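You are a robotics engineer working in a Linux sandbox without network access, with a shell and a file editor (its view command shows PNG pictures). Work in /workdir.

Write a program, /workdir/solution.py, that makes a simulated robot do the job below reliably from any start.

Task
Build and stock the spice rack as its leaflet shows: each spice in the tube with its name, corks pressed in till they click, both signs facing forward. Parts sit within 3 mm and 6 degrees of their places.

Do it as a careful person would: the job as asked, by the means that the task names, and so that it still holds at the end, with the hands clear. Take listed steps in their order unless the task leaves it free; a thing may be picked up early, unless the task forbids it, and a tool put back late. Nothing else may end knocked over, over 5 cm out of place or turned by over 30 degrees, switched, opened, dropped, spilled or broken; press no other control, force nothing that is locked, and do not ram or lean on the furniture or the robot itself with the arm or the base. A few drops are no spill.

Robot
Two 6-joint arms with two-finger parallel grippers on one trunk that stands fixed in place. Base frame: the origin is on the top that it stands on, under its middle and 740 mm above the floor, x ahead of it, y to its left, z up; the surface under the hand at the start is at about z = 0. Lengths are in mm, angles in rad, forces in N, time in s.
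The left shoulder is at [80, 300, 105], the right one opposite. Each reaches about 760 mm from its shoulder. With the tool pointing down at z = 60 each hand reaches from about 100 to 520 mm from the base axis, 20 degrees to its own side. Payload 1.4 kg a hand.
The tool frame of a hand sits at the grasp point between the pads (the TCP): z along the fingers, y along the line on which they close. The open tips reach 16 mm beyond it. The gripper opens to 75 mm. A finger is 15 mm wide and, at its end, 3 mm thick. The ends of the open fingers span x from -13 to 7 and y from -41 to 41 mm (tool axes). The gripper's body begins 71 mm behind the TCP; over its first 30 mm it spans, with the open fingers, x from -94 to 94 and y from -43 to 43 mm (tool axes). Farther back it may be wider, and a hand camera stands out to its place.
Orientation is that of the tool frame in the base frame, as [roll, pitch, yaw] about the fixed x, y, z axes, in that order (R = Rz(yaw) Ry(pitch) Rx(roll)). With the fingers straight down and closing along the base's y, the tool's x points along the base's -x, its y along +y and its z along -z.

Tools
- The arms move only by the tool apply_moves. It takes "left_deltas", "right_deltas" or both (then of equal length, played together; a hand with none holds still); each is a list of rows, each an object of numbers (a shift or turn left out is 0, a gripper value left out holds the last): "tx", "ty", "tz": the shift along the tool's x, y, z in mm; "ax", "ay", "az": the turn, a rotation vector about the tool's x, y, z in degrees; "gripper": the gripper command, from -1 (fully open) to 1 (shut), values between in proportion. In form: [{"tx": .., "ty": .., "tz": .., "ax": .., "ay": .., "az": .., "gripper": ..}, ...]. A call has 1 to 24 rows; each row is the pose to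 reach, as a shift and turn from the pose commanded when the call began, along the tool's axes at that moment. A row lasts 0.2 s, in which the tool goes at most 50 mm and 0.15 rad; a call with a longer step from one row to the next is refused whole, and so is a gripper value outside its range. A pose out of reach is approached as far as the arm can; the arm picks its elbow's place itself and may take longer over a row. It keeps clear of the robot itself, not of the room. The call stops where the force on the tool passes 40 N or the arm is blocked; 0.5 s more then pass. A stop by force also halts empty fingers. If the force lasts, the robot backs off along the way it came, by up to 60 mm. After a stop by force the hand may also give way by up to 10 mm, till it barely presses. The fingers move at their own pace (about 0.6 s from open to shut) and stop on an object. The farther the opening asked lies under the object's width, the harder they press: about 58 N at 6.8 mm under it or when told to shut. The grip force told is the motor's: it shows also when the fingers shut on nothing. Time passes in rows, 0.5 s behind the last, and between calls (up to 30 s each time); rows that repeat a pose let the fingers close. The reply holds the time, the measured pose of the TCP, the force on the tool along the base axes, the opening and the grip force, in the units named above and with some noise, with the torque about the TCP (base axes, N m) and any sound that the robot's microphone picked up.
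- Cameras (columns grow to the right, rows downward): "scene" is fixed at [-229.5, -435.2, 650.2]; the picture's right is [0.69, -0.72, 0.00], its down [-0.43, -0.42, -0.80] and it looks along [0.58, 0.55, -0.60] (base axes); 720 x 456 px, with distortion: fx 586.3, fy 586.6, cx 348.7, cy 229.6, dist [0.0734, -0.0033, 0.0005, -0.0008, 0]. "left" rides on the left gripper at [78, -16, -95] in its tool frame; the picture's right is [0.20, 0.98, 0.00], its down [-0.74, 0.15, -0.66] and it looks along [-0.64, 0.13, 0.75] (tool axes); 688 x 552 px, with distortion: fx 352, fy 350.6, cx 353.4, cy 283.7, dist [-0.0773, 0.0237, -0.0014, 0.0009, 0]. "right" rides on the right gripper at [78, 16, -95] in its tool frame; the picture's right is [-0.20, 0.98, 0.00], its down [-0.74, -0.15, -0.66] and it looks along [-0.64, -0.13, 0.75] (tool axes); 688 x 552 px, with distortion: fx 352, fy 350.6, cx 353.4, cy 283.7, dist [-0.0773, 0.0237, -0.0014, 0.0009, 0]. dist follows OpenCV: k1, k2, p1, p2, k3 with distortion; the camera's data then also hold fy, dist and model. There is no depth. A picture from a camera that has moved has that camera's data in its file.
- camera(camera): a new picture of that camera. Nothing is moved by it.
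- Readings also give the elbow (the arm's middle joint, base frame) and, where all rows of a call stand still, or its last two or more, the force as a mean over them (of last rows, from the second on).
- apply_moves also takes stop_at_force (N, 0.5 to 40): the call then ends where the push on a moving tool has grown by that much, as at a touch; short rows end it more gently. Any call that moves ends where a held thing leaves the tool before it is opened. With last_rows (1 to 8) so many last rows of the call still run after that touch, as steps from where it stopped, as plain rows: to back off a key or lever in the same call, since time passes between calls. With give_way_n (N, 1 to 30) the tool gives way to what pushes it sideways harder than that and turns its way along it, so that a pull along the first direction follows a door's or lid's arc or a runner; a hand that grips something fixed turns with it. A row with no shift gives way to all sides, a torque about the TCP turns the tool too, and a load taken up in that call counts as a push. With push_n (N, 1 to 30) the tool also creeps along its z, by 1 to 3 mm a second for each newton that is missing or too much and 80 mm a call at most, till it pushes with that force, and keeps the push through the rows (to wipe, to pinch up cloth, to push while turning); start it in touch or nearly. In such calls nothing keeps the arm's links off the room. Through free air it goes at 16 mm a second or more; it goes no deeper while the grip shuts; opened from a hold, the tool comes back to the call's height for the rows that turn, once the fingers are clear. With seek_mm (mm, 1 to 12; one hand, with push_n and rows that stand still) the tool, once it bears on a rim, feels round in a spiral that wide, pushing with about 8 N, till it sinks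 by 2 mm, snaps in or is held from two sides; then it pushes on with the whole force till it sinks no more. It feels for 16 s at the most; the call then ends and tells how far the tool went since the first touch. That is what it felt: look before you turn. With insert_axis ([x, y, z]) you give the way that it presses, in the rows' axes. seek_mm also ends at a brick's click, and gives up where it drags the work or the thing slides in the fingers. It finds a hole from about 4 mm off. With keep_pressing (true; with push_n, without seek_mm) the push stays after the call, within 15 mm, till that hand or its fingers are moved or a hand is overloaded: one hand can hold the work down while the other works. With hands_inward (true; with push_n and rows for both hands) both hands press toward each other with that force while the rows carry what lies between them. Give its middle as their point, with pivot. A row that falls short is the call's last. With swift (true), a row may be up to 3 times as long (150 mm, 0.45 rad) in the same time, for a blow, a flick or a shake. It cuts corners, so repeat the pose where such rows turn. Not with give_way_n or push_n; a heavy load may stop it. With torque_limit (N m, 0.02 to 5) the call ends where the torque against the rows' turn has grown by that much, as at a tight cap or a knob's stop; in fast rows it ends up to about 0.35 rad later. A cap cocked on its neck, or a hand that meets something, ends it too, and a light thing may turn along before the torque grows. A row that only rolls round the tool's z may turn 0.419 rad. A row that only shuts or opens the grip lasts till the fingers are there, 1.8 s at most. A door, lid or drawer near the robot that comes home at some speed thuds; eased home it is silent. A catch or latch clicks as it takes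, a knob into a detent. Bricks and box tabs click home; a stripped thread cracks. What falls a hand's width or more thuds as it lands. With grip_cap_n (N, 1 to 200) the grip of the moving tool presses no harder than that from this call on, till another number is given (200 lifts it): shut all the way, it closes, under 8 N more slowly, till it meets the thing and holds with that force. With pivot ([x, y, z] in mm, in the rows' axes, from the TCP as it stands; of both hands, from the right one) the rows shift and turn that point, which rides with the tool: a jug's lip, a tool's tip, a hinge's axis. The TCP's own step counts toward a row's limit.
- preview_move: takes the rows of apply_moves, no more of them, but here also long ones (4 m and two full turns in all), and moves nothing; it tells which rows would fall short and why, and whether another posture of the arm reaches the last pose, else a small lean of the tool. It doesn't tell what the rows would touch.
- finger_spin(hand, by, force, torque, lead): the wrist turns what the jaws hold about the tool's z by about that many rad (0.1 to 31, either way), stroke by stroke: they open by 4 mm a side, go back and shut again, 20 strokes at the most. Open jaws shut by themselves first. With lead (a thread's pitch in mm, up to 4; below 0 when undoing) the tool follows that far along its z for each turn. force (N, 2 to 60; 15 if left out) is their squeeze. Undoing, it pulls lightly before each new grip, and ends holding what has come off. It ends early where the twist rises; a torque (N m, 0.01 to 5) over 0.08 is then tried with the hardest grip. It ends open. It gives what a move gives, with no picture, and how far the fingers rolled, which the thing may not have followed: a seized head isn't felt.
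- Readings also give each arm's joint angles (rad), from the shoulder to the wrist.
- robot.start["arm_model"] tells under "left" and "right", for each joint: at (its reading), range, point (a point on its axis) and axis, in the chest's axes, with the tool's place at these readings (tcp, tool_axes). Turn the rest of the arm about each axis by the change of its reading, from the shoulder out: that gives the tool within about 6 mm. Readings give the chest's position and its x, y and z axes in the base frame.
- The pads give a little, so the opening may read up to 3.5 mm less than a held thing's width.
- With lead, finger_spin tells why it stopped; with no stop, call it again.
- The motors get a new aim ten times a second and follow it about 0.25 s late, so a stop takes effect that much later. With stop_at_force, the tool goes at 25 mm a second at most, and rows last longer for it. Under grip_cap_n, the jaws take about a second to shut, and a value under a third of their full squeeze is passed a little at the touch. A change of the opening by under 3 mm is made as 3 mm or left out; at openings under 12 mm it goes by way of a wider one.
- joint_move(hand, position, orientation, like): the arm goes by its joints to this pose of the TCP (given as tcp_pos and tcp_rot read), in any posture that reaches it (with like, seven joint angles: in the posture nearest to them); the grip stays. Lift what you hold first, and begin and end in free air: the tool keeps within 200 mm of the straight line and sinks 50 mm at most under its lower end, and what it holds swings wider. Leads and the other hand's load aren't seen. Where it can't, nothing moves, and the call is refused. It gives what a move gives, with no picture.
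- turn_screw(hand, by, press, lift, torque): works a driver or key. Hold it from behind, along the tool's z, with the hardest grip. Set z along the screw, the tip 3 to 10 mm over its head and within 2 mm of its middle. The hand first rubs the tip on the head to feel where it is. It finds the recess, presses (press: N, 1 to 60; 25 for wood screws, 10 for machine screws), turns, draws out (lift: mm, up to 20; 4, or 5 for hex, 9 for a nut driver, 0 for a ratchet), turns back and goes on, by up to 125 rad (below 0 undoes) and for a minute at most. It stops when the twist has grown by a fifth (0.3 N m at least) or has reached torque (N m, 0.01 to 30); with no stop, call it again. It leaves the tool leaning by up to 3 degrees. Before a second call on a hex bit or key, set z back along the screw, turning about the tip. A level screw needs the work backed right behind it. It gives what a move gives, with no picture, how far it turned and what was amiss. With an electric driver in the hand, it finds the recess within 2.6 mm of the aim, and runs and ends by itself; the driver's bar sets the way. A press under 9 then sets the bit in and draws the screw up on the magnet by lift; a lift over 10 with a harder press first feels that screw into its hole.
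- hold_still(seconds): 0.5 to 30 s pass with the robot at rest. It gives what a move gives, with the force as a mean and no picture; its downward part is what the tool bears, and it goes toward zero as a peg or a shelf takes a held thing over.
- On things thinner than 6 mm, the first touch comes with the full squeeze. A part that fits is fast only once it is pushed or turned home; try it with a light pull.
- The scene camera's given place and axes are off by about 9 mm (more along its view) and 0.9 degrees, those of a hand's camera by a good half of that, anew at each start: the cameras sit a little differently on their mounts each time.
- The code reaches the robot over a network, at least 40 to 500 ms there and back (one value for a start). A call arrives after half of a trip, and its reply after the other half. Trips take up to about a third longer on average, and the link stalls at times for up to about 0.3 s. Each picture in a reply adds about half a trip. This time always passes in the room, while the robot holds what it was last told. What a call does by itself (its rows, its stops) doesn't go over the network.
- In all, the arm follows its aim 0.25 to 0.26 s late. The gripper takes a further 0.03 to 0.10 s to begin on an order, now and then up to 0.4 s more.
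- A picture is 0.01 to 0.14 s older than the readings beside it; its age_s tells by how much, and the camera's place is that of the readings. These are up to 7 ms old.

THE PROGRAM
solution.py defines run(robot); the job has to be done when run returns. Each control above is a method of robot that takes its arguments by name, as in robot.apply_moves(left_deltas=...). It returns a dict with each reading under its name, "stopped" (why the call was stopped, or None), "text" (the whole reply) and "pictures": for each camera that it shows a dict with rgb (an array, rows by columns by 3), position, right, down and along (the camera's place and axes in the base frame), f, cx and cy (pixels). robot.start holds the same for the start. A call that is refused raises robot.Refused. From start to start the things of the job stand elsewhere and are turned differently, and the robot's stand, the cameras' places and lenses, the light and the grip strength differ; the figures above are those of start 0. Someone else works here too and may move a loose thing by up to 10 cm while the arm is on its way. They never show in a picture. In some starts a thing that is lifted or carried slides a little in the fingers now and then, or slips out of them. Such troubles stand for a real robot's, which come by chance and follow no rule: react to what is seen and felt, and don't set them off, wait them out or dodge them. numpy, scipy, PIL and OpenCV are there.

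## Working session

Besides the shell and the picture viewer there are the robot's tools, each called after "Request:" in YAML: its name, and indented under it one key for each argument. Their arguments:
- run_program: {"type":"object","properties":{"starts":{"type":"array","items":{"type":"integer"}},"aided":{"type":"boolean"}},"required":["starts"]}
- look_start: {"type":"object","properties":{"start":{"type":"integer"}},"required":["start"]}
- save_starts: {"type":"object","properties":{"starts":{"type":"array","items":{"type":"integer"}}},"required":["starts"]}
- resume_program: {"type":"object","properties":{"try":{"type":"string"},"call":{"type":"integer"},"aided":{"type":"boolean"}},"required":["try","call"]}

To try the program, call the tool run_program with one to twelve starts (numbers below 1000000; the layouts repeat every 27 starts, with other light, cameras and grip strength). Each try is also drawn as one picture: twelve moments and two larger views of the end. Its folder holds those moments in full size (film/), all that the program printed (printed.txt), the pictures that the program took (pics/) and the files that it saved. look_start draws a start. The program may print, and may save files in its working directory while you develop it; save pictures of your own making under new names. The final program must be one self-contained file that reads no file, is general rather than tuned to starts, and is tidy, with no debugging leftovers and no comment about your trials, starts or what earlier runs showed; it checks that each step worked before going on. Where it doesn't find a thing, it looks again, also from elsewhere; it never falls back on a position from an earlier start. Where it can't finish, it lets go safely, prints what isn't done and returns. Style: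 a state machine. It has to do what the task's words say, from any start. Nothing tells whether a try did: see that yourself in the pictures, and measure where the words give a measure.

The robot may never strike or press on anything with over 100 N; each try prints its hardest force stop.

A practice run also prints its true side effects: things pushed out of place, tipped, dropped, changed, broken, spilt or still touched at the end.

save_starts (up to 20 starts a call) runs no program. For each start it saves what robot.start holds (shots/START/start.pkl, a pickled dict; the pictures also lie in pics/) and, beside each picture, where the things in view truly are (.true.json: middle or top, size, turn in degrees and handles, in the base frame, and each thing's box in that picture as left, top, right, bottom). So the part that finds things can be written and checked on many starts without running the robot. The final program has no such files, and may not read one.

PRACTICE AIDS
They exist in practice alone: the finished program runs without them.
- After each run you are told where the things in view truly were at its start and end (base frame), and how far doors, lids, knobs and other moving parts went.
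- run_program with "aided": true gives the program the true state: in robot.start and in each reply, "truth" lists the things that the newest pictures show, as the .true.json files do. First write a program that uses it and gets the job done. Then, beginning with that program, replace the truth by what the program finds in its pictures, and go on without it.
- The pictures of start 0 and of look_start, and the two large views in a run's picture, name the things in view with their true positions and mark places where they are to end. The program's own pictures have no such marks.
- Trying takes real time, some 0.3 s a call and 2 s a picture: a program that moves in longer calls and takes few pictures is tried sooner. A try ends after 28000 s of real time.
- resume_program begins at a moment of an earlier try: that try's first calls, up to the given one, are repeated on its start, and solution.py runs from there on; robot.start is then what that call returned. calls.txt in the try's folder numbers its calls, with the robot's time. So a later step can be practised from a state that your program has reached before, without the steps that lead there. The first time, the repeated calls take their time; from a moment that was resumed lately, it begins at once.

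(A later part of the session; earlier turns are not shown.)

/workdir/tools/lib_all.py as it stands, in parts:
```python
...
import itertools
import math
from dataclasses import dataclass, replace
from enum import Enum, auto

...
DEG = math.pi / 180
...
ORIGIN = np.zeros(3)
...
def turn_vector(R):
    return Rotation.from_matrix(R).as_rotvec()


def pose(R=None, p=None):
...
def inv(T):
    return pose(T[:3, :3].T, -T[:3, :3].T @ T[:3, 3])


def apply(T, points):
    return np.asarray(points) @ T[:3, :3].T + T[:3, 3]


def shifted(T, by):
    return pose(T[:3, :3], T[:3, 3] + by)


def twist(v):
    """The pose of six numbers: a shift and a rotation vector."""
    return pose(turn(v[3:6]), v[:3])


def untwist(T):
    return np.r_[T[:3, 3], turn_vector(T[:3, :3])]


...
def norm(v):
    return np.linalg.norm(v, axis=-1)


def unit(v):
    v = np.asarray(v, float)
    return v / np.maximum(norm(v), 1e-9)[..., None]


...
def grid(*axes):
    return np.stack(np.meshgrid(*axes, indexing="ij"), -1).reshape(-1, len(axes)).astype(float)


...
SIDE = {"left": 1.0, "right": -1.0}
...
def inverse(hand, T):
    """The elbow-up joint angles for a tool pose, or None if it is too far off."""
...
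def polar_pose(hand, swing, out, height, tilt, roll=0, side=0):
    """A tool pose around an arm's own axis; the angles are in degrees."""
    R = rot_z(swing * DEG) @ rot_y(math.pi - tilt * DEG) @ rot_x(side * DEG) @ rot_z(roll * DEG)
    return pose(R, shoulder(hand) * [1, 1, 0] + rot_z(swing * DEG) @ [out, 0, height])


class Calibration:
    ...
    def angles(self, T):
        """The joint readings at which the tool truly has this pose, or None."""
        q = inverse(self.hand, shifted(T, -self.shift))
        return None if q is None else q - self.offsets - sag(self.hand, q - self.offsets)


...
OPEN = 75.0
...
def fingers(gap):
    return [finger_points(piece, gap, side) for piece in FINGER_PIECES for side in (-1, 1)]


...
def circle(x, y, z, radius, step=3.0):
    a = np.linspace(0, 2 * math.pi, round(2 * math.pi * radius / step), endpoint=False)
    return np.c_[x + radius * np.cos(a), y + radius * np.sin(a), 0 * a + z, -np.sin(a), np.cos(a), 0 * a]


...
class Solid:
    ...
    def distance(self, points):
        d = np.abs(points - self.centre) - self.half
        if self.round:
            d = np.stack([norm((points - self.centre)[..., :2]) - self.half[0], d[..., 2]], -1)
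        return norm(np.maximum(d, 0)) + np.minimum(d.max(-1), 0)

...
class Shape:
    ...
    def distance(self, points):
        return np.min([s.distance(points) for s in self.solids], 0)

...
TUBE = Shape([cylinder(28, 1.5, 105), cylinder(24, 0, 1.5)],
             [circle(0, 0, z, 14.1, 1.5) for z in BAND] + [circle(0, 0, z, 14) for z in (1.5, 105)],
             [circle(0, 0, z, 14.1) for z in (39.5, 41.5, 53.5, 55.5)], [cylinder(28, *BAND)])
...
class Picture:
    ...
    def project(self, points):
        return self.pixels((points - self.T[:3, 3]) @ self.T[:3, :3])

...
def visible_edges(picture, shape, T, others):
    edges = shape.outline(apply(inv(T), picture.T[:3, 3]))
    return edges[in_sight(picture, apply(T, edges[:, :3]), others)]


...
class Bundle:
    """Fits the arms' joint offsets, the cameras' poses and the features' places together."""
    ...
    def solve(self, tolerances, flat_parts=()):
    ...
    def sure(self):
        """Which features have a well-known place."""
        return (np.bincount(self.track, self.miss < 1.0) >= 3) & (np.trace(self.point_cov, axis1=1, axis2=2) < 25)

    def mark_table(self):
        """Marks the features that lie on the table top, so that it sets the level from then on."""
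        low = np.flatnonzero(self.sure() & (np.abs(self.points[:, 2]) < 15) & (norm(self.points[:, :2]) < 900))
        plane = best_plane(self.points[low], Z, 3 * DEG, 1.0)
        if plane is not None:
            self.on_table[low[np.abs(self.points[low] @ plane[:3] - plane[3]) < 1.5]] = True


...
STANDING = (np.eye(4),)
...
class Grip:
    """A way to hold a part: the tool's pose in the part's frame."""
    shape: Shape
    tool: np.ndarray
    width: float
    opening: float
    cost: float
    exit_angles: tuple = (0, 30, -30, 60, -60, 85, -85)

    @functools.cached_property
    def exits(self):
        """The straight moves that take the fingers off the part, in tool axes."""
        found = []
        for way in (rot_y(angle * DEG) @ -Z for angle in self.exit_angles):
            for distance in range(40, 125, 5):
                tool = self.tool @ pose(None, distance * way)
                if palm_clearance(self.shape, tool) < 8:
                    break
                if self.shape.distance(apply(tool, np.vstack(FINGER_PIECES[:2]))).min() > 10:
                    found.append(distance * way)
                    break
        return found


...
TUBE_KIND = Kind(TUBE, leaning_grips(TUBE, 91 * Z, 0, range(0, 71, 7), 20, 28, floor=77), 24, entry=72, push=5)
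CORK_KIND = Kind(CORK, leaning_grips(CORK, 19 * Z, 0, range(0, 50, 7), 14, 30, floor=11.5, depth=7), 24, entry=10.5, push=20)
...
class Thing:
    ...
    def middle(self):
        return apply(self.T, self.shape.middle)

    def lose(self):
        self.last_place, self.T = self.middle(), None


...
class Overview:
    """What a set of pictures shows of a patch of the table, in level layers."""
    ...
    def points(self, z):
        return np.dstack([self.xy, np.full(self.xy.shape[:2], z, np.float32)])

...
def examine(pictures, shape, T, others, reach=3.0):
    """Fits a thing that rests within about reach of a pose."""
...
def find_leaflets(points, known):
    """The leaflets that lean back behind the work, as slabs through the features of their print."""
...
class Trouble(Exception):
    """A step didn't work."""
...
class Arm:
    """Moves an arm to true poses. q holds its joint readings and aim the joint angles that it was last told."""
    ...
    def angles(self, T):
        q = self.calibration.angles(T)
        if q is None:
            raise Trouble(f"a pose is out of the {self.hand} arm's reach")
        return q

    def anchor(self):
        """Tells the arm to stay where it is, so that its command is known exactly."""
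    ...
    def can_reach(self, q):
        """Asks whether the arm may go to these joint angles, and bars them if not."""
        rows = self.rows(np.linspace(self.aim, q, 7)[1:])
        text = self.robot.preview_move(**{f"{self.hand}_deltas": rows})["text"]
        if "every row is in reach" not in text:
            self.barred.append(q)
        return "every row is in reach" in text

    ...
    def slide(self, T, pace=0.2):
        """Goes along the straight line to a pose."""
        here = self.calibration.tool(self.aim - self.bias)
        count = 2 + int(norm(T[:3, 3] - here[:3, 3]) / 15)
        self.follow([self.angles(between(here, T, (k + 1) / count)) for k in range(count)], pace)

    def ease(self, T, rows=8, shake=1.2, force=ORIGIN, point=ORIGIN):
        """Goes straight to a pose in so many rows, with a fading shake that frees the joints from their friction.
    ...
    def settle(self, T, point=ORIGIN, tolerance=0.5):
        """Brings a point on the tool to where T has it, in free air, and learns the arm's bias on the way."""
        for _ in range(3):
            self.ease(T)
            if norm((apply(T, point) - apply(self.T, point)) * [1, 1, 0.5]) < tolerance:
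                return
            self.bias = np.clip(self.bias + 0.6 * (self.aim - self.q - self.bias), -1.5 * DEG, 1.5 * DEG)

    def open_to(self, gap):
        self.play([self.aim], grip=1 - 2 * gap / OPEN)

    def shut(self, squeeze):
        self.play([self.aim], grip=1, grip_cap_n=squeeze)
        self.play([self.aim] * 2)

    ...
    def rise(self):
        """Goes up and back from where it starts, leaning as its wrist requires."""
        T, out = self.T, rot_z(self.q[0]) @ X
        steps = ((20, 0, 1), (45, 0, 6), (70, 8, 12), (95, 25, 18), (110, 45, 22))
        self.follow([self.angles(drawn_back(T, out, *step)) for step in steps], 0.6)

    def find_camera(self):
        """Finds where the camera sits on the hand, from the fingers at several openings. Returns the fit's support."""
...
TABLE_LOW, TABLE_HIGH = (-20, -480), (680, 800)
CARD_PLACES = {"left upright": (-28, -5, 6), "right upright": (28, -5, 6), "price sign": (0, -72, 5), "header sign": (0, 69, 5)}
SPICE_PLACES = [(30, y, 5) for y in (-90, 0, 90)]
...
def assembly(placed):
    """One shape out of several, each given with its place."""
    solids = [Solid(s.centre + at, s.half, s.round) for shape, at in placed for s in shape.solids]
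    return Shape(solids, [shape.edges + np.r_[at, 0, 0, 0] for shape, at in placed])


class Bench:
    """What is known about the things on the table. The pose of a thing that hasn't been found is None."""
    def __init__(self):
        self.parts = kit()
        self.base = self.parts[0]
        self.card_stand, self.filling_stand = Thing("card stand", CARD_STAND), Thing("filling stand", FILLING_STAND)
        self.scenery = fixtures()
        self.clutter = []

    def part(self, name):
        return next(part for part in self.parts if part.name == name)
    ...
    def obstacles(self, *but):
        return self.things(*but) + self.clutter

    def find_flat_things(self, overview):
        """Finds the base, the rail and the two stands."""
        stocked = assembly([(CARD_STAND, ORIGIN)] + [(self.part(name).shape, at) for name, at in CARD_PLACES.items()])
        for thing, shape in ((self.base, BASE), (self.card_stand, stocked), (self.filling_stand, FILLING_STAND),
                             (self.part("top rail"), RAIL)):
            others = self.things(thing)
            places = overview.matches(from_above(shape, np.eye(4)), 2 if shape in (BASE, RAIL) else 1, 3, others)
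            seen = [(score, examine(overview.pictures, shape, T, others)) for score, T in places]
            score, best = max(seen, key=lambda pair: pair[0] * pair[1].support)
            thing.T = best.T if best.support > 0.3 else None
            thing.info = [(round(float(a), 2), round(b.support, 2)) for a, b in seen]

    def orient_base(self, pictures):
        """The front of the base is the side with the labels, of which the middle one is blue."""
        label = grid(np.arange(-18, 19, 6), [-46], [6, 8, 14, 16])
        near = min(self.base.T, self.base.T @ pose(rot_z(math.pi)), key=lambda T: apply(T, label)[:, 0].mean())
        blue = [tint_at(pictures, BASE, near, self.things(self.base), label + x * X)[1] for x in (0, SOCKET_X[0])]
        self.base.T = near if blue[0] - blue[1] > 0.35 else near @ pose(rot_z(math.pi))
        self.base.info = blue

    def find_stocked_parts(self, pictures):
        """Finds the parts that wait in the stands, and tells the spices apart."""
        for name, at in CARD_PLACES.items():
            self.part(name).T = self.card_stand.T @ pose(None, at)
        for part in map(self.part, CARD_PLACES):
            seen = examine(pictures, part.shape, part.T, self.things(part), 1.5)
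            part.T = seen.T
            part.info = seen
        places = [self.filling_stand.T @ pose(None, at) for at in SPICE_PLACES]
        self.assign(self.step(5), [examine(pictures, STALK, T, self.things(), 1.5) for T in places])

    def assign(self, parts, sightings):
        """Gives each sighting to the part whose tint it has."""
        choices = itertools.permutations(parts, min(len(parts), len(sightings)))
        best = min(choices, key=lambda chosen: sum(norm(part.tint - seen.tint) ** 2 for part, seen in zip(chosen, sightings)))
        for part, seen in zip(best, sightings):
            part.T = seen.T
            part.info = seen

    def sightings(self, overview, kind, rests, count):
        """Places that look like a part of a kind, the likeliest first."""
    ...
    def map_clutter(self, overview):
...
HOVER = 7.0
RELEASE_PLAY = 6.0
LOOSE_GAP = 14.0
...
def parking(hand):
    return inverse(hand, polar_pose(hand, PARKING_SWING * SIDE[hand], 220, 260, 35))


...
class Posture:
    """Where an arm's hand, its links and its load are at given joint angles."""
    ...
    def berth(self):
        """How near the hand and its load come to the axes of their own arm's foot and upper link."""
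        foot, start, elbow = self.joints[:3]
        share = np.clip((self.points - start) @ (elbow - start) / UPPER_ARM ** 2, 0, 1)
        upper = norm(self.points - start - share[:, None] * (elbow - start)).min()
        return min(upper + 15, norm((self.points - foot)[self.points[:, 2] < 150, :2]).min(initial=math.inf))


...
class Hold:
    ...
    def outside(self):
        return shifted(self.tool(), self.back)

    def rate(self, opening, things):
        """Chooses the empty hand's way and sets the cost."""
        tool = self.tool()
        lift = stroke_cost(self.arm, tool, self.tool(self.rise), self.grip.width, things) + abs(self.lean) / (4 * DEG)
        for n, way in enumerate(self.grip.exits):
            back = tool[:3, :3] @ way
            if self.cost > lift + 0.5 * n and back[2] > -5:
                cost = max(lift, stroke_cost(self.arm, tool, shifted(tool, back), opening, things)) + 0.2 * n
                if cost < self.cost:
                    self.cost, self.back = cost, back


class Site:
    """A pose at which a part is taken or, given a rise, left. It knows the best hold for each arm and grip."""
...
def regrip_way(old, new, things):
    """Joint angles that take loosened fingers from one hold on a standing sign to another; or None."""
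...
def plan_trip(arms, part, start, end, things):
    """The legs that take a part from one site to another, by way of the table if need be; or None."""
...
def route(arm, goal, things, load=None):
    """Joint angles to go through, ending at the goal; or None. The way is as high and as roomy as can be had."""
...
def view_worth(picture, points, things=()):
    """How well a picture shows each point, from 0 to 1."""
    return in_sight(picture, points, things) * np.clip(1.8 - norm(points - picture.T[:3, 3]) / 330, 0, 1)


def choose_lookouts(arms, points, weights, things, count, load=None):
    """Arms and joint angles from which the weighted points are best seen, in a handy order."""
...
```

```bash
cd /workdir; cat > lib/90_job.py <<'E'


# ---------------------------------------------------------------------------------------------
# The job
# ---------------------------------------------------------------------------------------------

SURVEY_POSES = {
    "left": ((85, 280, 200, 20, -90, 35), (80, 260, 200, 15, 10, 20), (45, 330, 210, 15, 80, 15), (25, 240, 200, 15, 0, 0),
             (45, 220, 240, 30, -100, 10), (10, 310, 240, 25, -110, 25), (-5, 300, 210, 15, -40, 15),
             (-5, 200, 210, 18, 20, -15), (-30, 220, 200, 15, -20, 0), (-25, 320, 210, 25, -110, 35),
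             (-45, 240, 220, 25, -110, 15), (-55, 260, 200, 15, -10, 10), (-40, 340, 200, 20, 40, -15),
             (-65, 170, 240, 35, 110, 0)),
    "right": ((-5, 240, 200, 15, -90, -5), (5, 300, 210, 15, -30, 15), (10, 210, 200, 15, 20, -15), (35, 220, 200, 15, -10, 0),
              (30, 230, 220, 30, 90, -25), (40, 330, 220, 25, 110, -35), (60, 270, 220, 35, 110, -35),
              (55, 260, 200, 15, 10, -10), (45, 340, 200, 20, -40, 15), (65, 170, 240, 35, -110, 0))}
SEARCH_RADII = (90, 160, 300, 600)
PECKS = ((0, 0), (0, 0), (0, 1.5), (0, -1.5), (1.5, 0), (-1.5, 0), (0, 3), (0, -3), (3, 0), (-3, 0))
CLICK_FORCES = (12, 20, 26, 32)
TIGHT_GRIP = np.array([2.5, 0.6, 0.8, 0.5 * DEG, 0.7 * DEG, 0.5 * DEG])
SLIPPED_GRIP = np.array([5, 0.6, 5, 0.5 * DEG, 7 * DEG, 0.5 * DEG])
MOST_TRIES = 7
MOST_TROUBLES = 30


class State(Enum):
    WAKE = auto()
    SURVEY = auto()
    CHOOSE = auto()
    SEARCH = auto()
    REACH = auto()
    GRASP = auto()
    CARRY = auto()
    FIT = auto()
    SET_DOWN = auto()
    REGRIP = auto()
    RELEASE = auto()
    CHECK = auto()
    INSPECT = auto()
    RECOVER = auto()
    GIVE_UP = auto()
    DONE = auto()


class Job:
    """The state machine. Each state is the method of its name, which returns the next state.

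    One arm works at a time, while the other is parked. hold is the hold that it is making for or has.
    """

    def __init__(self, robot):
        self.robot = robot
        self.arms = [Arm(robot, hand) for hand in SIDE]
        self.arm = self.arms[0]
        self.bench = Bench()
        self.part = self.wanted = self.hold = self.way_back = None
        self.legs = []
        self.carrying = False
        self.tries = Counter()
        self.searches = Counter()

    def run(self):
        state, troubles = State.WAKE, 0
        while state is not State.DONE:
            try:
                state = getattr(self, state.name.lower())()
            except (Trouble, self.robot.Refused) as trouble:
                print(f"{state.name}: {trouble}")
                troubles += 1
                state = State.RECOVER if troubles < MOST_TROUBLES else State.GIVE_UP

    # Getting about

    def load(self):
        return apply(inv(self.hold.grip.tool), self.part.shape.cloud) if self.carrying else None

    def travel(self, q):
        arm = self.arm
        way = route(arm, q, self.bench.obstacles(), self.load()) or route(arm, q, self.bench.things(), self.load())
        if way is None:
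            raise Trouble(f"the {arm.hand} arm has no free way")
        arm.follow(way)
        if np.abs(arm.q - q).max() > 6 * DEG:
            arm.barred.append(q)
            arm.anchor()
            raise Trouble(f"the {arm.hand} arm fell short")

    def park(self):
        self.travel(parking(self.arm.hand))
        if not self.arm.anchored:
            self.arm.anchor()

    def use(self, arm):
        if arm is not self.arm:
            self.park()
            self.arm = arm

    def look_over(self, points, weights, count):
        """New pictures from wherever the points can be seen best."""
        arms = [self.arm] if self.carrying else self.arms
        chosen = choose_lookouts(arms, points, weights, self.bench.obstacles(), count, self.load())
        pictures = []
        for arm, q in sorted(chosen, key=lambda option: option[0] is not self.arm):
            self.use(arm)
            self.travel(q)
            pictures.append(arm.picture())
        return pictures

    # Finding out where things are

    def wake(self):
        for arm in self.arms:
            arm.rise()
            arm.anchor()
            for swing in (25, 0, 45):
                arm.follow([inverse(arm.hand, polar_pose(arm.hand, swing * SIDE[arm.hand], 250, 300, 65))])
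                if arm.find_camera() > 0.6:
                    break
            arm.follow([parking(arm.hand)])
        return State.SURVEY

    def survey(self):
        pictures = []
        for arm in self.arms:
            for numbers in SURVEY_POSES[arm.hand]:
                arm.follow([inverse(arm.hand, polar_pose(arm.hand, *numbers))])
                pictures.append(arm.picture())
            arm.follow([parking(arm.hand)])
        self.bench.learn(pictures)
        return State.CHOOSE

    def search(self):
        """Looks for a part, first near where it was last known to be, and each time farther afield."""
        bench, part = self.bench, self.wanted
        radius = SEARCH_RADII[self.searches[part] % len(SEARCH_RADII)]
        self.searches[part] += 1
        if part.last_place is None:
            weights = bench.unseen * np.exp(-(norm(TABLE_POINTS - bench.base.middle()) / 350) ** 2)
        else:
            weights = np.exp(-(norm((TABLE_POINTS - part.last_place)[:, :2]) / radius) ** 2)
        pictures = self.look_over(TABLE_POINTS, weights, 6)
        bench.note_seen(pictures)
        bench.find(part, Overview(pictures, TABLE_LOW, TABLE_HIGH))
        print(f"{part.name}: {'not found' if part.T is None else 'found'}")
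        if part.T is not None:
            self.searches[part] = 0
        return State.CARRY if self.carrying else State.CHOOSE

    # Deciding what to do next

    def choose(self):
        waiting = [part for part in self.bench.parts if not part.fitted]
        if not waiting:
            return State.INSPECT
        due = [part for part in waiting if part.step == waiting[0].step]
        for part in self.bench.parts:
            if part.T is None and self.searches[part] < len(SEARCH_RADII) * (2 if part in due else 1):
                self.wanted = part
                return State.SEARCH
        if waiting[0] is self.bench.base and self.bench.base.T is not None and self.bench.base.T[1, 0] < 0:
            self.bench.base.fitted = True
            return State.CHOOSE
        for part in sorted(due, key=self.tries.get if False else lambda part: self.tries[part]):
            if part.T is not None and self.tries[part] < MOST_TRIES and (legs := self.plan(part)):
                self.part, self.legs = part, legs
                self.tries[part] += 1
                return State.REACH
        return State.GIVE_UP

    def plan(self, part):
        """The legs that take a part to its seat, or None."""
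        for things in (self.bench.obstacles(part), self.bench.things(part)):
            for _ in range(5):
                legs = plan_trip(self.arms, part, Site(part, part.T, things), self.bench.seat_site(part, things), things)
                if legs is None:
                    break
                if all(hold.allowed() for leg in legs for hold in (leg.pick, leg.place)):
                    return legs
        return None

    # Picking a part up

    def reach(self):
        """Brings the open hand near the part, and looks whether it is still there."""
        hold = self.hold = self.legs[0].pick
        self.use(hold.arm)
        self.arm.open_to(hold.grip.opening)
        self.travel(self.arm.angles(hold.outside()))
        return self.aim_at_part(State.GRASP)

    def aim_at_part(self, then):
        part, hold = self.part, self.hold
        T = self.bench.spot([self.arm.picture()], part, hold.T)
        if T is None:
            part.lose()
            raise Trouble(f"the {part.name} isn't where it was")
        moved = norm(apply(T, part.shape.cloud) - apply(hold.T, part.shape.cloud)).max()
        part.T = hold.T = T
        if moved > 10:
            raise Trouble(f"the {part.name} has been moved")
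        return then

    def grasp(self):
        arm, hold = self.arm, self.hold
        self.way_back = hold.outside()
        arm.slide(hold.outside())
        arm.slide(shifted(hold.tool(), 3 * unit(hold.back)))
        arm.settle(hold.tool(), tolerance=1.0)
        return self.take()

    def take(self):
        """Shuts the fingers on the part and lifts it out."""
        arm, hold, part = self.arm, self.hold, self.part
        arm.shut(part.kind.squeeze)
        if not hold.grip.fits(arm.gap):
            part.lose()
            raise Trouble(f"the fingers missed the {part.name}")
        hold.grip = hold.grip.as_taken(inv(hold.T) @ arm.T)
        part.lose()
        self.carrying = True
        arm.slide(hold.tool(hold.rise), 0.15)
        self.way_back = None
        self.look_at_grip()
        return State.CARRY

    def look_at_grip(self):
        """Makes sure that the part is in the hand, and finds how it sits there. Returns the picture."""
        arm, hold, part = self.arm, self.hold, self.part
        if not hold.grip.fits(arm.gap):
            raise Trouble(f"the {part.name} has left the fingers")
        picture = arm.picture()
        tool = picture.T @ inv(arm.calibration.mount)
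        T = tool @ inv(hold.grip.tool)
        steady, fit = locate([picture], part.shape, T, TIGHT_GRIP, (), (4, 2), tool)
        slipped, slipped_fit = locate([picture], part.shape, T, SLIPPED_GRIP, (), (10, 6, 3), tool)
        T = slipped if slipped_fit.support > fit.support + 0.1 else steady
        hold.grip = replace(hold.grip, tool=inv(T) @ tool)
        return picture

    # Putting it in its place

    def carry(self):
        planned, part = self.legs[0].place, self.part
        if self.bench.base.T is None and part is not self.bench.base:
            self.wanted = self.bench.base
            return State.SEARCH
        self.hold = replace(planned, grip=self.hold.grip)
        self.travel(self.arm.angles(self.hold.tool(self.hold.rise)))
        return State.FIT if len(self.legs) == 1 and part.host else State.SET_DOWN

    def height(self):
        """How high the held part is over its place."""
        return (self.arm.T @ inv(self.hold.grip.tool))[2, 3] - self.hold.T[2, 3]

    def tip(self):
        """The foot of the held part, in tool axes."""
        return inv(self.hold.grip.tool)[:3, 3]

    def sink(self, height, offset=ORIGIN):
        """Lowers the held part, never far beyond where it has got to. Returns whether it got nearly that low."""
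        step = 8
        while True:
            before = self.height()
            aim = max(height, before - step)
            self.arm.ease(shifted(self.hold.tool(aim), offset), 16)
            if self.height() > aim + 4.5 or aim == height:
                return self.height() < height + 5
            step = 12

    def aim_at_seat(self):
        """Looks at the held part and at the rack together, and moves the aim to where the seat is."""
        picture, base = self.look_at_grip(), self.bench.base
        seat = inv(base.T) @ self.hold.T
        load = Thing(self.part.name, self.part.shape, self.arm.T @ inv(self.hold.grip.tool))
        self.bench.locate_rack([picture], self.hold.T[:3, 3], [load])
        self.hold.T = base.T @ seat

    def fit(self):
        arm, hold, kind = self.arm, self.hold, self.part.kind
        rim = kind.entry - kind.drop
        self.way_back = hold.tool(hold.rise)
        for peck in PECKS:
            self.aim_at_seat()
            offset = self.bench.base.T[:3, :2] @ peck
            arm.settle(shifted(hold.tool(rim + 3), offset), self.tip())
            if self.sink(rim - 6, offset) and self.height() < rim - 2.5 and self.sink(0 if kind.drop else -2, offset):
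                self.press()
                return State.RELEASE
            arm.slide(hold.tool(hold.rise), 0.1)
        raise Trouble(f"the {self.part.name} doesn't go in")

    def press(self):
        """Pushes the part home, a cork till it clicks, and takes the load off again."""
        arm, kind = self.arm, self.part.kind
        arm.heard = ""
        for force in CLICK_FORCES if kind is CORK_KIND else (kind.push,) if kind.push else ():
            arm.ease(arm.T, 10, 0.6, -force * Z, self.tip())
            if "snap" in arm.heard or "click" in arm.heard:
                break
        if kind.push:
            arm.ease(arm.T, 8, 0.6)

    def set_down(self):
        """Stands the part on the table."""
        self.way_back = self.hold.tool(self.hold.rise)
        self.look_at_grip()
        self.arm.settle(self.hold.tool(4), self.tip(), 1.0)
        if not self.sink(-2):
            raise Trouble(f"something is under the {self.part.name}")
        self.arm.ease(self.arm.T, 8, 0.6)
        return State.RELEASE if self.part.kind.rests else State.REGRIP

    def regrip(self):
        """Takes another hold of a sign that stands on the table, between loosened fingers."""
        arm, old = self.arm, self.legs.pop(0).place
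        way = regrip_way(old, self.legs[0].pick, self.bench.things())
        self.hold = self.legs[0].pick
        arm.open_to(LOOSE_GAP)
        arm.follow(way, 0.2)
        arm.settle(self.hold.tool(), tolerance=1.0)
        self.part.T = self.hold.T
        return self.take()

    def release(self):
        arm, hold, part = self.arm, self.hold, self.part
        arm.open_to(min(OPEN, hold.grip.width + 2 * RELEASE_PLAY))
        self.carrying, part.T, self.way_back = False, hold.T, hold.outside()
        arm.slide(hold.outside(), 0.15)
        self.way_back = None
        self.legs.pop(0)
        return State.REACH if self.legs else State.CHECK

    def check(self):
        part = self.part
        part.fitted = True
        self.bench.move_rack(self.bench.base.T)
        print(f"{part.name}: in place")
        return State.CHOOSE

    def inspect(self):
        self.park()
        print("The spice rack is built and stocked.")
        return State.DONE

    # When things go wrong

    def recover(self):
        """Lets the arm get clear, and notes whether it still has its part."""
        arm = self.arm
        if self.carrying and not self.hold.grip.fits(arm.gap):
            self.carrying, self.part.last_place = False, arm.T[:3, 3]
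        if self.way_back is not None:
            way_back, self.way_back = self.way_back, None
            if not self.carrying:
                arm.open_to(self.hold.grip.opening)
            arm.slide(way_back, 0.15)
        if not arm.anchored:
            arm.anchor()
        if not self.carrying:
            return State.CHOOSE
        self.tries[self.part] += 1
        return State.CARRY if self.tries[self.part] < MOST_TRIES else State.GIVE_UP

    def give_up(self):
        print("Not done: " + ", ".join(part.name for part in self.bench.parts if not part.fitted))
        return State.DONE


def run(robot):
    Job(robot).run()
E
python - <<'E'
def sub(f,a,b,n=1):
    s=open(f).read(); assert s.count(a)>=1,(f,a); open(f,'w').write(s.replace(a,b,n))
sub('lib/90_job.py','key=self.tries.get if False else lambda part: self.tries[part]','key=lambda part: self.tries[part]')
sub('lib/10_geometry.py','import math\n','import math\nfrom collections import Counter\n')
sub('lib/60_parts.py','''    @functools.cached_property
    def exits''','''    def fits(self, gap):
        """Whether the shut fingers stand as far apart as they would on the part."""
        return max(0.8, self.width - 4.5) < gap < self.width + 2.5

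    def as_taken(self, tool):
        """The grip that comes of shutting at this pose: the pads centre the part and square it up."""
        x, _, z, _, tilt, _ = untwist(inv(self.tool) @ tool)
        return replace(self, tool=self.tool @ twist([x, 0, z, 0, tilt, 0]))

    @functools.cached_property
    def exits''')
sub('lib/80_plan.py','''    def rate(self, opening''','''    def allowed(self):
        """Whether the robot agrees to those of its poses that lie near the arm's own body."""
        qs = [self.arm.angles(T) for T in (self.tool(), self.tool(self.rise), self.outside())]
        return all(Posture(self.arm, q, self.grip.opening).berth() > 115 or self.arm.can_reach(q) for q in qs)

    def rate(self, opening''')
f='lib/75_bench.py'
s=open(f).read()
s=s.replace("            thing.info = [(round(float(a), 2), round(b.support, 2)) for a, b in seen]\n","").replace("        self.base.info = blue\n","").replace("""            seen = examine(pictures, part.shape, part.T, self.things(part), 1.5)
            part.T = seen.T
            part.info = seen
""","""            part.T = examine(pictures, part.shape, part.T, self.things(part), 1.5).T
""").replace("            part.info = seen\n","")
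s=s.replace('''CARD_PLACES =''','''TABLE_POINTS = grid(*(np.arange(a + 15, b, 25) for a, b in zip(TABLE_LOW, TABLE_HIGH)), [15])
CARD_PLACES =''',1)
s=s.replace('''        self.clutter = []
''','''        self.clutter = []
        self.unseen = np.ones(len(TABLE_POINTS))
''')
s=s.replace('''    def find_flat_things(''','''    def learn(self, pictures):
        """Calibrates the arms from pictures of the whole table, and finds what stands on it."""
        bundle = Bundle(pictures)
        bundle.solve((30, 20, 10, 6, 3, 2, 1, 0.7))
        bundle.mark_table()
        bundle.solve((3, 1.5, 0.7))
        self.find_flat_things(Overview(pictures, TABLE_LOW, TABLE_HIGH))
        flat = [self.base, self.part("top rail"), self.card_stand, self.filling_stand]
        bundle.solve((3, 3, 2, 2, 1.5, 1, 1, 0.7, 0.7, 0.7), [thing for thing in flat if thing.T is not None])
        self.orient_base(pictures)
        self.find_stocked_parts(pictures)
        self.scenery += find_leaflets(bundle.points[bundle.sure()], self.things())
        overview = Overview(pictures, TABLE_LOW, TABLE_HIGH)
        for step in (4, 6):
            self.find(self.step(step)[0], overview)
        self.map_clutter(overview)
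        self.note_seen(pictures)

    def note_seen(self, pictures):
        for picture in pictures:
            self.unseen *= 1 - 0.5 * view_worth(picture, TABLE_POINTS, self.obstacles())
        for thing in self.things():
            self.unseen[thing.shape.distance(apply(inv(thing.T), TABLE_POINTS)) < 10] = 0

    def find(self, part, overview):
        """Looks for a part, and for the lost ones like it."""
        lost = [other for other in self.parts if other.shape is part.shape and other.T is None]
        seen = self.sightings(overview, part.kind, part.kind.rests or STANDING, 14)
        seen = [s for s in seen if s.support > 0.45 and (part.kind is TUBE_KIND or norm(s.tint - part.tint) < 0.2)]
        self.assign(lost, seen[:len(lost)])

    def spot(self, pictures, part, T):
        """The pose of a part that should be near T, or None if it isn't."""
        others = self.things(part)
        level = pose(None, apply(T, part.shape.middle))
        turning = 0 if part.shape.round and abs(T[2, 2]) > 0.99 else 1 / part.shape.radius
        fits = [locate(pictures, part.shape, T, np.array([reach, reach, 0.7, 0.5 * DEG, 0.5 * DEG, reach * turning]),
                       others, slacks, level) for reach, slacks in ((2.5, (8, 4)), (10, (14, 8, 4)))]
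        found, fit = fits[int(fits[1][1].support > fits[0][1].support + 0.1)]
        return T if fit.count < 25 else found if fit.support > 0.3 else None

    def move_rack(self, T):
        self.base.T = T
        for part in self.parts[1:]:
            if part.fitted:
                part.T = T @ part.seat

    def locate_rack(self, pictures, near, others=()):
        """Fits the base and the frame on it, most closely around a point. Returns whether they were seen."""
        frame = [part for part in self.parts if part.fitted and part.step <= 3]
        shape = assembly([(part.shape, part.seat[:3, 3]) for part in frame])
        T, fit = locate(pictures, shape, self.base.T, np.array([2.5, 2.5, 1, 0.2 * DEG, 0.2 * DEG, 0.7 * DEG]),
                        [*self.things(*frame), *others], (8, 4), pose(None, near))
        if fit.support > 0.3:
            self.move_rack(T)
        return fit.support > 0.3

    def seat_site(self, part, things):
        kind = part.kind
        things = [thing for thing in things if thing is not part.host or thing.shape is not TUBE]
        return Site(part, shifted(self.base.T @ part.seat, kind.drop * Z), things, kind.entry - kind.drop + HOVER)

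    def find_flat_things(''',1)
open(f,'w').write(s)
E
cat > src/wrap.py <<'E'


# ======================= dev wrapper =======================
import pickle, time, os, traceback, sys, resource
np.set_printoptions(precision=1,suppress=True,linewidth=200)
LOGF=open('trace.txt','w');TRUTH={};NC=[0];ST={'t':0,'n':0};t00=time.time()
def L(*a): print(*[np.round(x,2) if isinstance(x,(float,np.floating)) else x for x in a],file=LOGF,flush=True)
def err(T,G): return np.r_[T[:3,3]-G[:3,3],np.degrees(turn_vector(T[:3,:3]@G[:3,:3].T))]
class Rec:
    def __init__(s,r): s.r=r; s.start=r.start; s.Refused=r.Refused
    def __getattr__(s,n):
        def f(**k):
            NC[0]+=1
            try: o=getattr(s.r,n)(**k)
            except s.Refused as e: L('   REFUSED',n,e);raise
            if 't' in o: ST['t']=o['t']
            if o.get('stopped'): L('   STOPPED',NC[0],o['stopped'])
            if o.get('heard'): L('   heard',NC[0],o['heard'])
            if n=='preview_move' and 'every row' not in o['text']: L('   preview',o['text'][:200])
            if n=='camera':
                ST['n']+=1;ST['truth']=o.get('truth')
                pickle.dump({k:v for k,v in o['pictures'][k['camera']].items() if k!='rgb'}|{'truth':o.get('truth')},open('pd/%03d.pkl'%NC[0],'wb'))
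            return o
        return f
_locate=locate;QUIET=[False];SHOT=[0]
def locate(pictures,shape,T,spread,others,slacks=(),frame=None):
    R,f=_locate(pictures,shape,T,spread,others,slacks,frame)
    if not QUIET[0]:
        who=sys._getframe(1).f_code.co_name;who=sys._getframe(2).f_code.co_name if who[0]=='<' else who
        F=T if frame is None else frame
        L('    %-12s sup %.2f n %3d'%(who,f.support,f.count),f.x*spread*[1,1,1,57.3,57.3,57.3])
        for p in pictures[-1:]:
            if not hasattr(p,'marks'): p.marks=[]
            p.marks.append(p.project(apply(R,visible_edges(p,shape,R,others)[:,:3])))
    return R,f
_picture=Arm.picture
def flush_marks(arm):
    p=arm.last_picture
    if p is not None and hasattr(p,'marks'):
        im=p.rgb[...,::-1].copy()
        for uv,c in zip(p.marks,itertools.cycle([(0,255,0),(255,0,255),(0,255,255),(255,255,0)])):
            for u,v in uv: cv2.circle(im,(int(u*16),int(v*16)),10,c,-1,cv2.LINE_AA,4)
        cv2.imwrite('mk/%03d.jpg'%p.call,im[::-1,::-1]);del p.marks
def picture(arm):
    flush_marks(arm);p=_picture(arm);p.call=NC[0]
    pickle.dump((arm.hand,arm.gap),open('pd/%03d.gap'%NC[0],'wb'))
    if not QUIET[0]: L('   pic',NC[0])
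    return p
Arm.picture=picture
def wrap_state(name):
    f=getattr(Job,name)
    def g(self):
        QUIET[0]=name in('survey','search','wake')
        if name not in('choose',): L(name.upper(),'#%d t%d r%d'%(NC[0],ST['t'],time.time()-t00),getattr(self.wanted if name=='search' else self.part,'name',''),
           *(['|'.join('%s%d(%.1f,%.1f)'%(l.pick.arm.hand[0],math.degrees(math.acos(-l.pick.tool()[2,2])),l.pick.cost,l.place.cost) for l in self.legs),self.part.T[:3,3]] if name=='reach' else []))
        if name=='choose':
            r=self.robot;self.robot=None
            for a in self.arms: a.robot=None;a.lp,a.last_picture=a.last_picture,None
            try: pickle.dump(([(a.calibration.__dict__,a.q,a.aim,a.bias) for a in self.arms],[(t.T,getattr(t,'fitted',0),t.last_place) for t in self.bench.parts+[self.bench.card_stand,self.bench.filling_stand]],[(t.shape.solids[0].centre,t.shape.solids[0].half,t.T) for t in self.bench.scenery[3:]]),open('pd/%03d.state'%NC[0],'wb'))
            finally:
                self.robot=r
                for a in self.arms: a.robot=r;a.last_picture=a.lp
        try: return f(self)
        except Trouble as e: L('  TROUBLE',e);raise
    setattr(Job,name,g)
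for s in State:
    if s is not State.DONE: wrap_state(s.name.lower())
def after(cls,name,say):
    f=getattr(cls,name)
    def g(self,*a,**k):
        r=f(self,*a,**k);say(self,r,*a,**k);return r
    setattr(cls,name,g)
def rel(j): return err(j.arm.T@inv(j.hold.grip.tool),j.hold.T)
after(Job,'sink',lambda j,r,h,o=ORIGIN:L('   sink',h,r,rel(j),o[:2]))
after(Job,'press',lambda j,r:L('   pressed',rel(j)))
after(Arm,'shut',lambda a,r,s:L('   gap',a.gap))
after(Bench,'sightings',lambda b,r,*a:L('   sightings',' '.join('%d@%d,%d,%d(%d,%d)'%(100*s.support,*s.T[:3,3],*(100*s.tint)) for s in r[:6])))
_follow=Arm.follow
def follow(arm,way,pace=.8):
    _follow(arm,way,pace)
    e=np.degrees(arm.q-arm.aim)
    if np.abs(e).max()>1.5: L('   follow lag',e)
Arm.follow=follow
NAMES={'rack base':'rack base','rack upright':'upright','top rail':'rail','red-labelled tube':'red tube','blue-labelled tube':'blue tube','green-labelled tube':'green tube','long cinnamon bark':'cinnamon','vanilla pod bundle':'vanilla','lemongrass stalk':'lemongrass','cork stopper':'cork','header sign':'header sign','price sign':'price sign'}
def run(robot):
    for d in('pd','mk'): os.makedirs(d,exist_ok=True)
    robot=Rec(robot);job=Job(robot)
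    if 'HOOK' in globals(): HOOK(job)
    try: job.run()
    except Exception: L(traceback.format_exc());print(traceback.format_exc()[-600:])
    for a in job.arms: flush_marks(a)
    L('END t%d r%d cpu%d mem%d calls%d'%(ST['t'],time.time()-t00,time.process_time(),resource.getrusage(0).ru_maxrss/1024,NC[0]))
E
cat > tools/build.sh <<'E'
#!/bin/bash
cd /workdir; cat lib/*.py > tools/lib_all.py
[ "$1" = sol ] && cp tools/lib_all.py solution.py
[ "$1" = dev ] && cat tools/lib_all.py src/wrap.py $2 > solution.py
true
E
tools/build.sh dev; python -m pyflakes solution.py 2>/dev/null | head; python -c "import solution"; rm -rf __pycache__
```

```text
(no output)
```

Request:
run_program:
  starts: [40,51]
  aided: true

```text
start 40: the program ran to its end; ended at 1369 s after 441 calls; force stops 0; side effects: none; picture: runs/013_start40/film.png
truly, at the start (base frame, mm): rack base middle [353.0, 95.0, 11.0], turned -93.0 degrees; top rail middle [254.0, 84.0, 6.0], turned -93.0 degrees; rack upright middle [338.0, -113.0, 42.0], turned -86.0 degrees; rack upright middle [342.0, -169.0, 42.0], turned -86.0 degrees; red-labelled tube middle [144.0, 130.0, 53.0], turned 102.0 degrees; long cinnamon bark middle [430.0, 265.0, 45.0], turned -92.0 degrees; blue-labelled tube middle [439.0, 84.0, 53.0], turned -100.0 degrees; vanilla pod bundle middle [340.0, 268.0, 47.0], turned -92.0 degrees; green-labelled tube middle [149.0, 216.0, 53.0], turned -38.0 degrees; lemongrass stalk middle [250.0, 272.0, 47.0], turned -92.0 degrees; header sign middle [413.0, -136.0, 90.0], turned -86.0 degrees; price sign middle [273.0, -146.0, 23.0], turned -86.0 degrees; cork stopper middle [149.0, -151.0, 13.0], turned 142.0 degrees; cork stopper middle [168.0, -53.0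, 13.0], turned 17.0 degrees; cork stopper middle [175.0, 39.0, 13.0], turned 43.0 degrees; iron bridge middle [410.0, -315.0, 27.0], turned -90.0 degrees
truly, at the end (base frame, mm): rack base middle [352.0, 96.0, 11.0], turned -93.0 degrees; top rail middle [352.0, 96.0, 76.0], turned -93.0 degrees; rack upright middle [356.0, 186.0, 46.0], turned -93.0 degrees; rack upright middle [348.0, 6.0, 46.0], turned -93.0 degrees; red-labelled tube middle [354.0, 148.0, 63.0], turned -173.0 degrees; long cinnamon bark middle [353.0, 147.0, 54.0], turned -125.0 degrees; blue-labelled tube middle [351.0, 96.0, 63.0], turned -117.0 degrees; green-labelled tube middle [349.0, 44.0, 63.0], turned -71.0 degrees; header sign middle [388.0, 95.0, 95.0], turned -92.0 degrees; price sign middle [317.0, 98.0, 28.0], turned -93.0 degrees; cork stopper middle [351.0, 96.0, 117.0], turned 153.0 degrees; cork stopper middle [354.0, 148.0, 117.0], turned 30.0 degrees; cork stopper middle [349.0, 44.0, 117.0], turned 57.0 degrees; napkin middle [128.0, 517.0, 17.0], its own corners [[145.0, 559.0, 1.0], [205.0, 531.0, 13.0], [173.0, 482.0, 10.0], [17.0, 543.0, 1.0]], 30% lying open; catch drawer middle [265.0, -375.0, 20.0], turned -90.0 degrees; walnut mill box middle [402.0, -510.0, 67.0], turned -90.0 degrees
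left upright: in place
right upright: in place
top rail: in place
red tube: in place
blue tube: in place
green tube: in place
cinnamon: in place
vanilla: in place
lemongrass: in place
cork of the red tube: in place
cork of the blue tube: in place
cork of the green tube: in place
price sign: in place
header sign: in place
The spice rack is built and stocked.

start 51: the program ran to its end; ended at 1779 s after 542 calls; force stops 0; side effects: none; picture: runs/013_start51/film.png
truly, at the start (base frame, mm): rack base middle [383.0, 80.0, 11.0], turned -77.0 degrees; top rail middle [245.0, 67.0, 6.0], turned -85.0 degrees; rack upright middle [377.0, -107.0, 42.0], turned -90.0 degrees; rack upright middle [377.0, -163.0, 42.0], turned -90.0 degrees; red-labelled tube middle [112.0, 176.0, 53.0], turned -81.0 degrees; long cinnamon bark middle [434.0, 238.0, 45.0], turned -90.0 degrees; blue-labelled tube middle [254.0, 356.0, 53.0], turned 113.0 degrees; vanilla pod bundle middle [344.0, 238.0, 47.0], turned -90.0 degrees; green-labelled tube middle [240.0, -80.0, 53.0], turned -156.0 degrees; lemongrass stalk middle [254.0, 237.0, 47.0], turned -90.0 degrees; header sign middle [451.0, -135.0, 90.0], turned -90.0 degrees; price sign middle [310.0, -135.0, 23.0], turned -90.0 degrees; cork stopper middle [158.0, 61.0, 13.0], turned 128.0 degrees; cork stopper middle [171.0, -135.0, 13.0], turned 18.0 degrees; cork stopper middle [239.0, -142.0, 13.0], turned -157.0 degrees; iron bridge middle [410.0, -315.0, 27.0], turned -90.0 degrees
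truly, at the end (base frame, mm): rack base middle [383.0, 80.0, 11.0], turned -77.0 degrees; top rail middle [383.0, 80.0, 76.0], turned -77.0 degrees; rack upright middle [403.0, -8.0, 46.0], turned -77.0 degrees; red-labelled tube middle [370.0, 130.0, 63.0], turned -156.0 degrees; long cinnamon bark middle [368.0, 130.0, 54.0], turned -106.0 degrees; blue-labelled tube middle [382.0, 80.0, 63.0], turned 31.0 degrees; vanilla pod bundle middle [385.0, 84.0, 56.0], turned -121.0 degrees; green-labelled tube middle [394.0, 29.0, 63.0], turned -128.0 degrees; lemongrass stalk middle [391.0, 30.0, 56.0], turned -153.0 degrees; header sign middle [420.0, 88.0, 95.0], turned -77.0 degrees; price sign middle [349.0, 73.0, 28.0], turned -77.0 degrees; cork stopper middle [394.0, 29.0, 117.0], turned 155.0 degrees; cork stopper middle [370.0, 130.0, 117.0], turned 48.0 degrees; cork stopper middle [382.0, 80.0, 117.0], turned -127.0 degrees; catch drawer middle [265.0, -375.0, 20.0], turned -90.0 degrees; walnut mill box middle [402.0, -510.0, 67.0], turned -90.0 degrees
left upright: in place
right upright: in place
top rail: in place
REACH: the red tube has been moved
blue tube: in place
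green tube: in place
red tube: in place
cinnamon: in place
vanilla: in place
lemongrass: in place
cork of the red tube: in place
cork of the blue tube: in place
cork of the green tube: in place
price sign: in place
header sign: in place
The spice rack is built and stocked.
```

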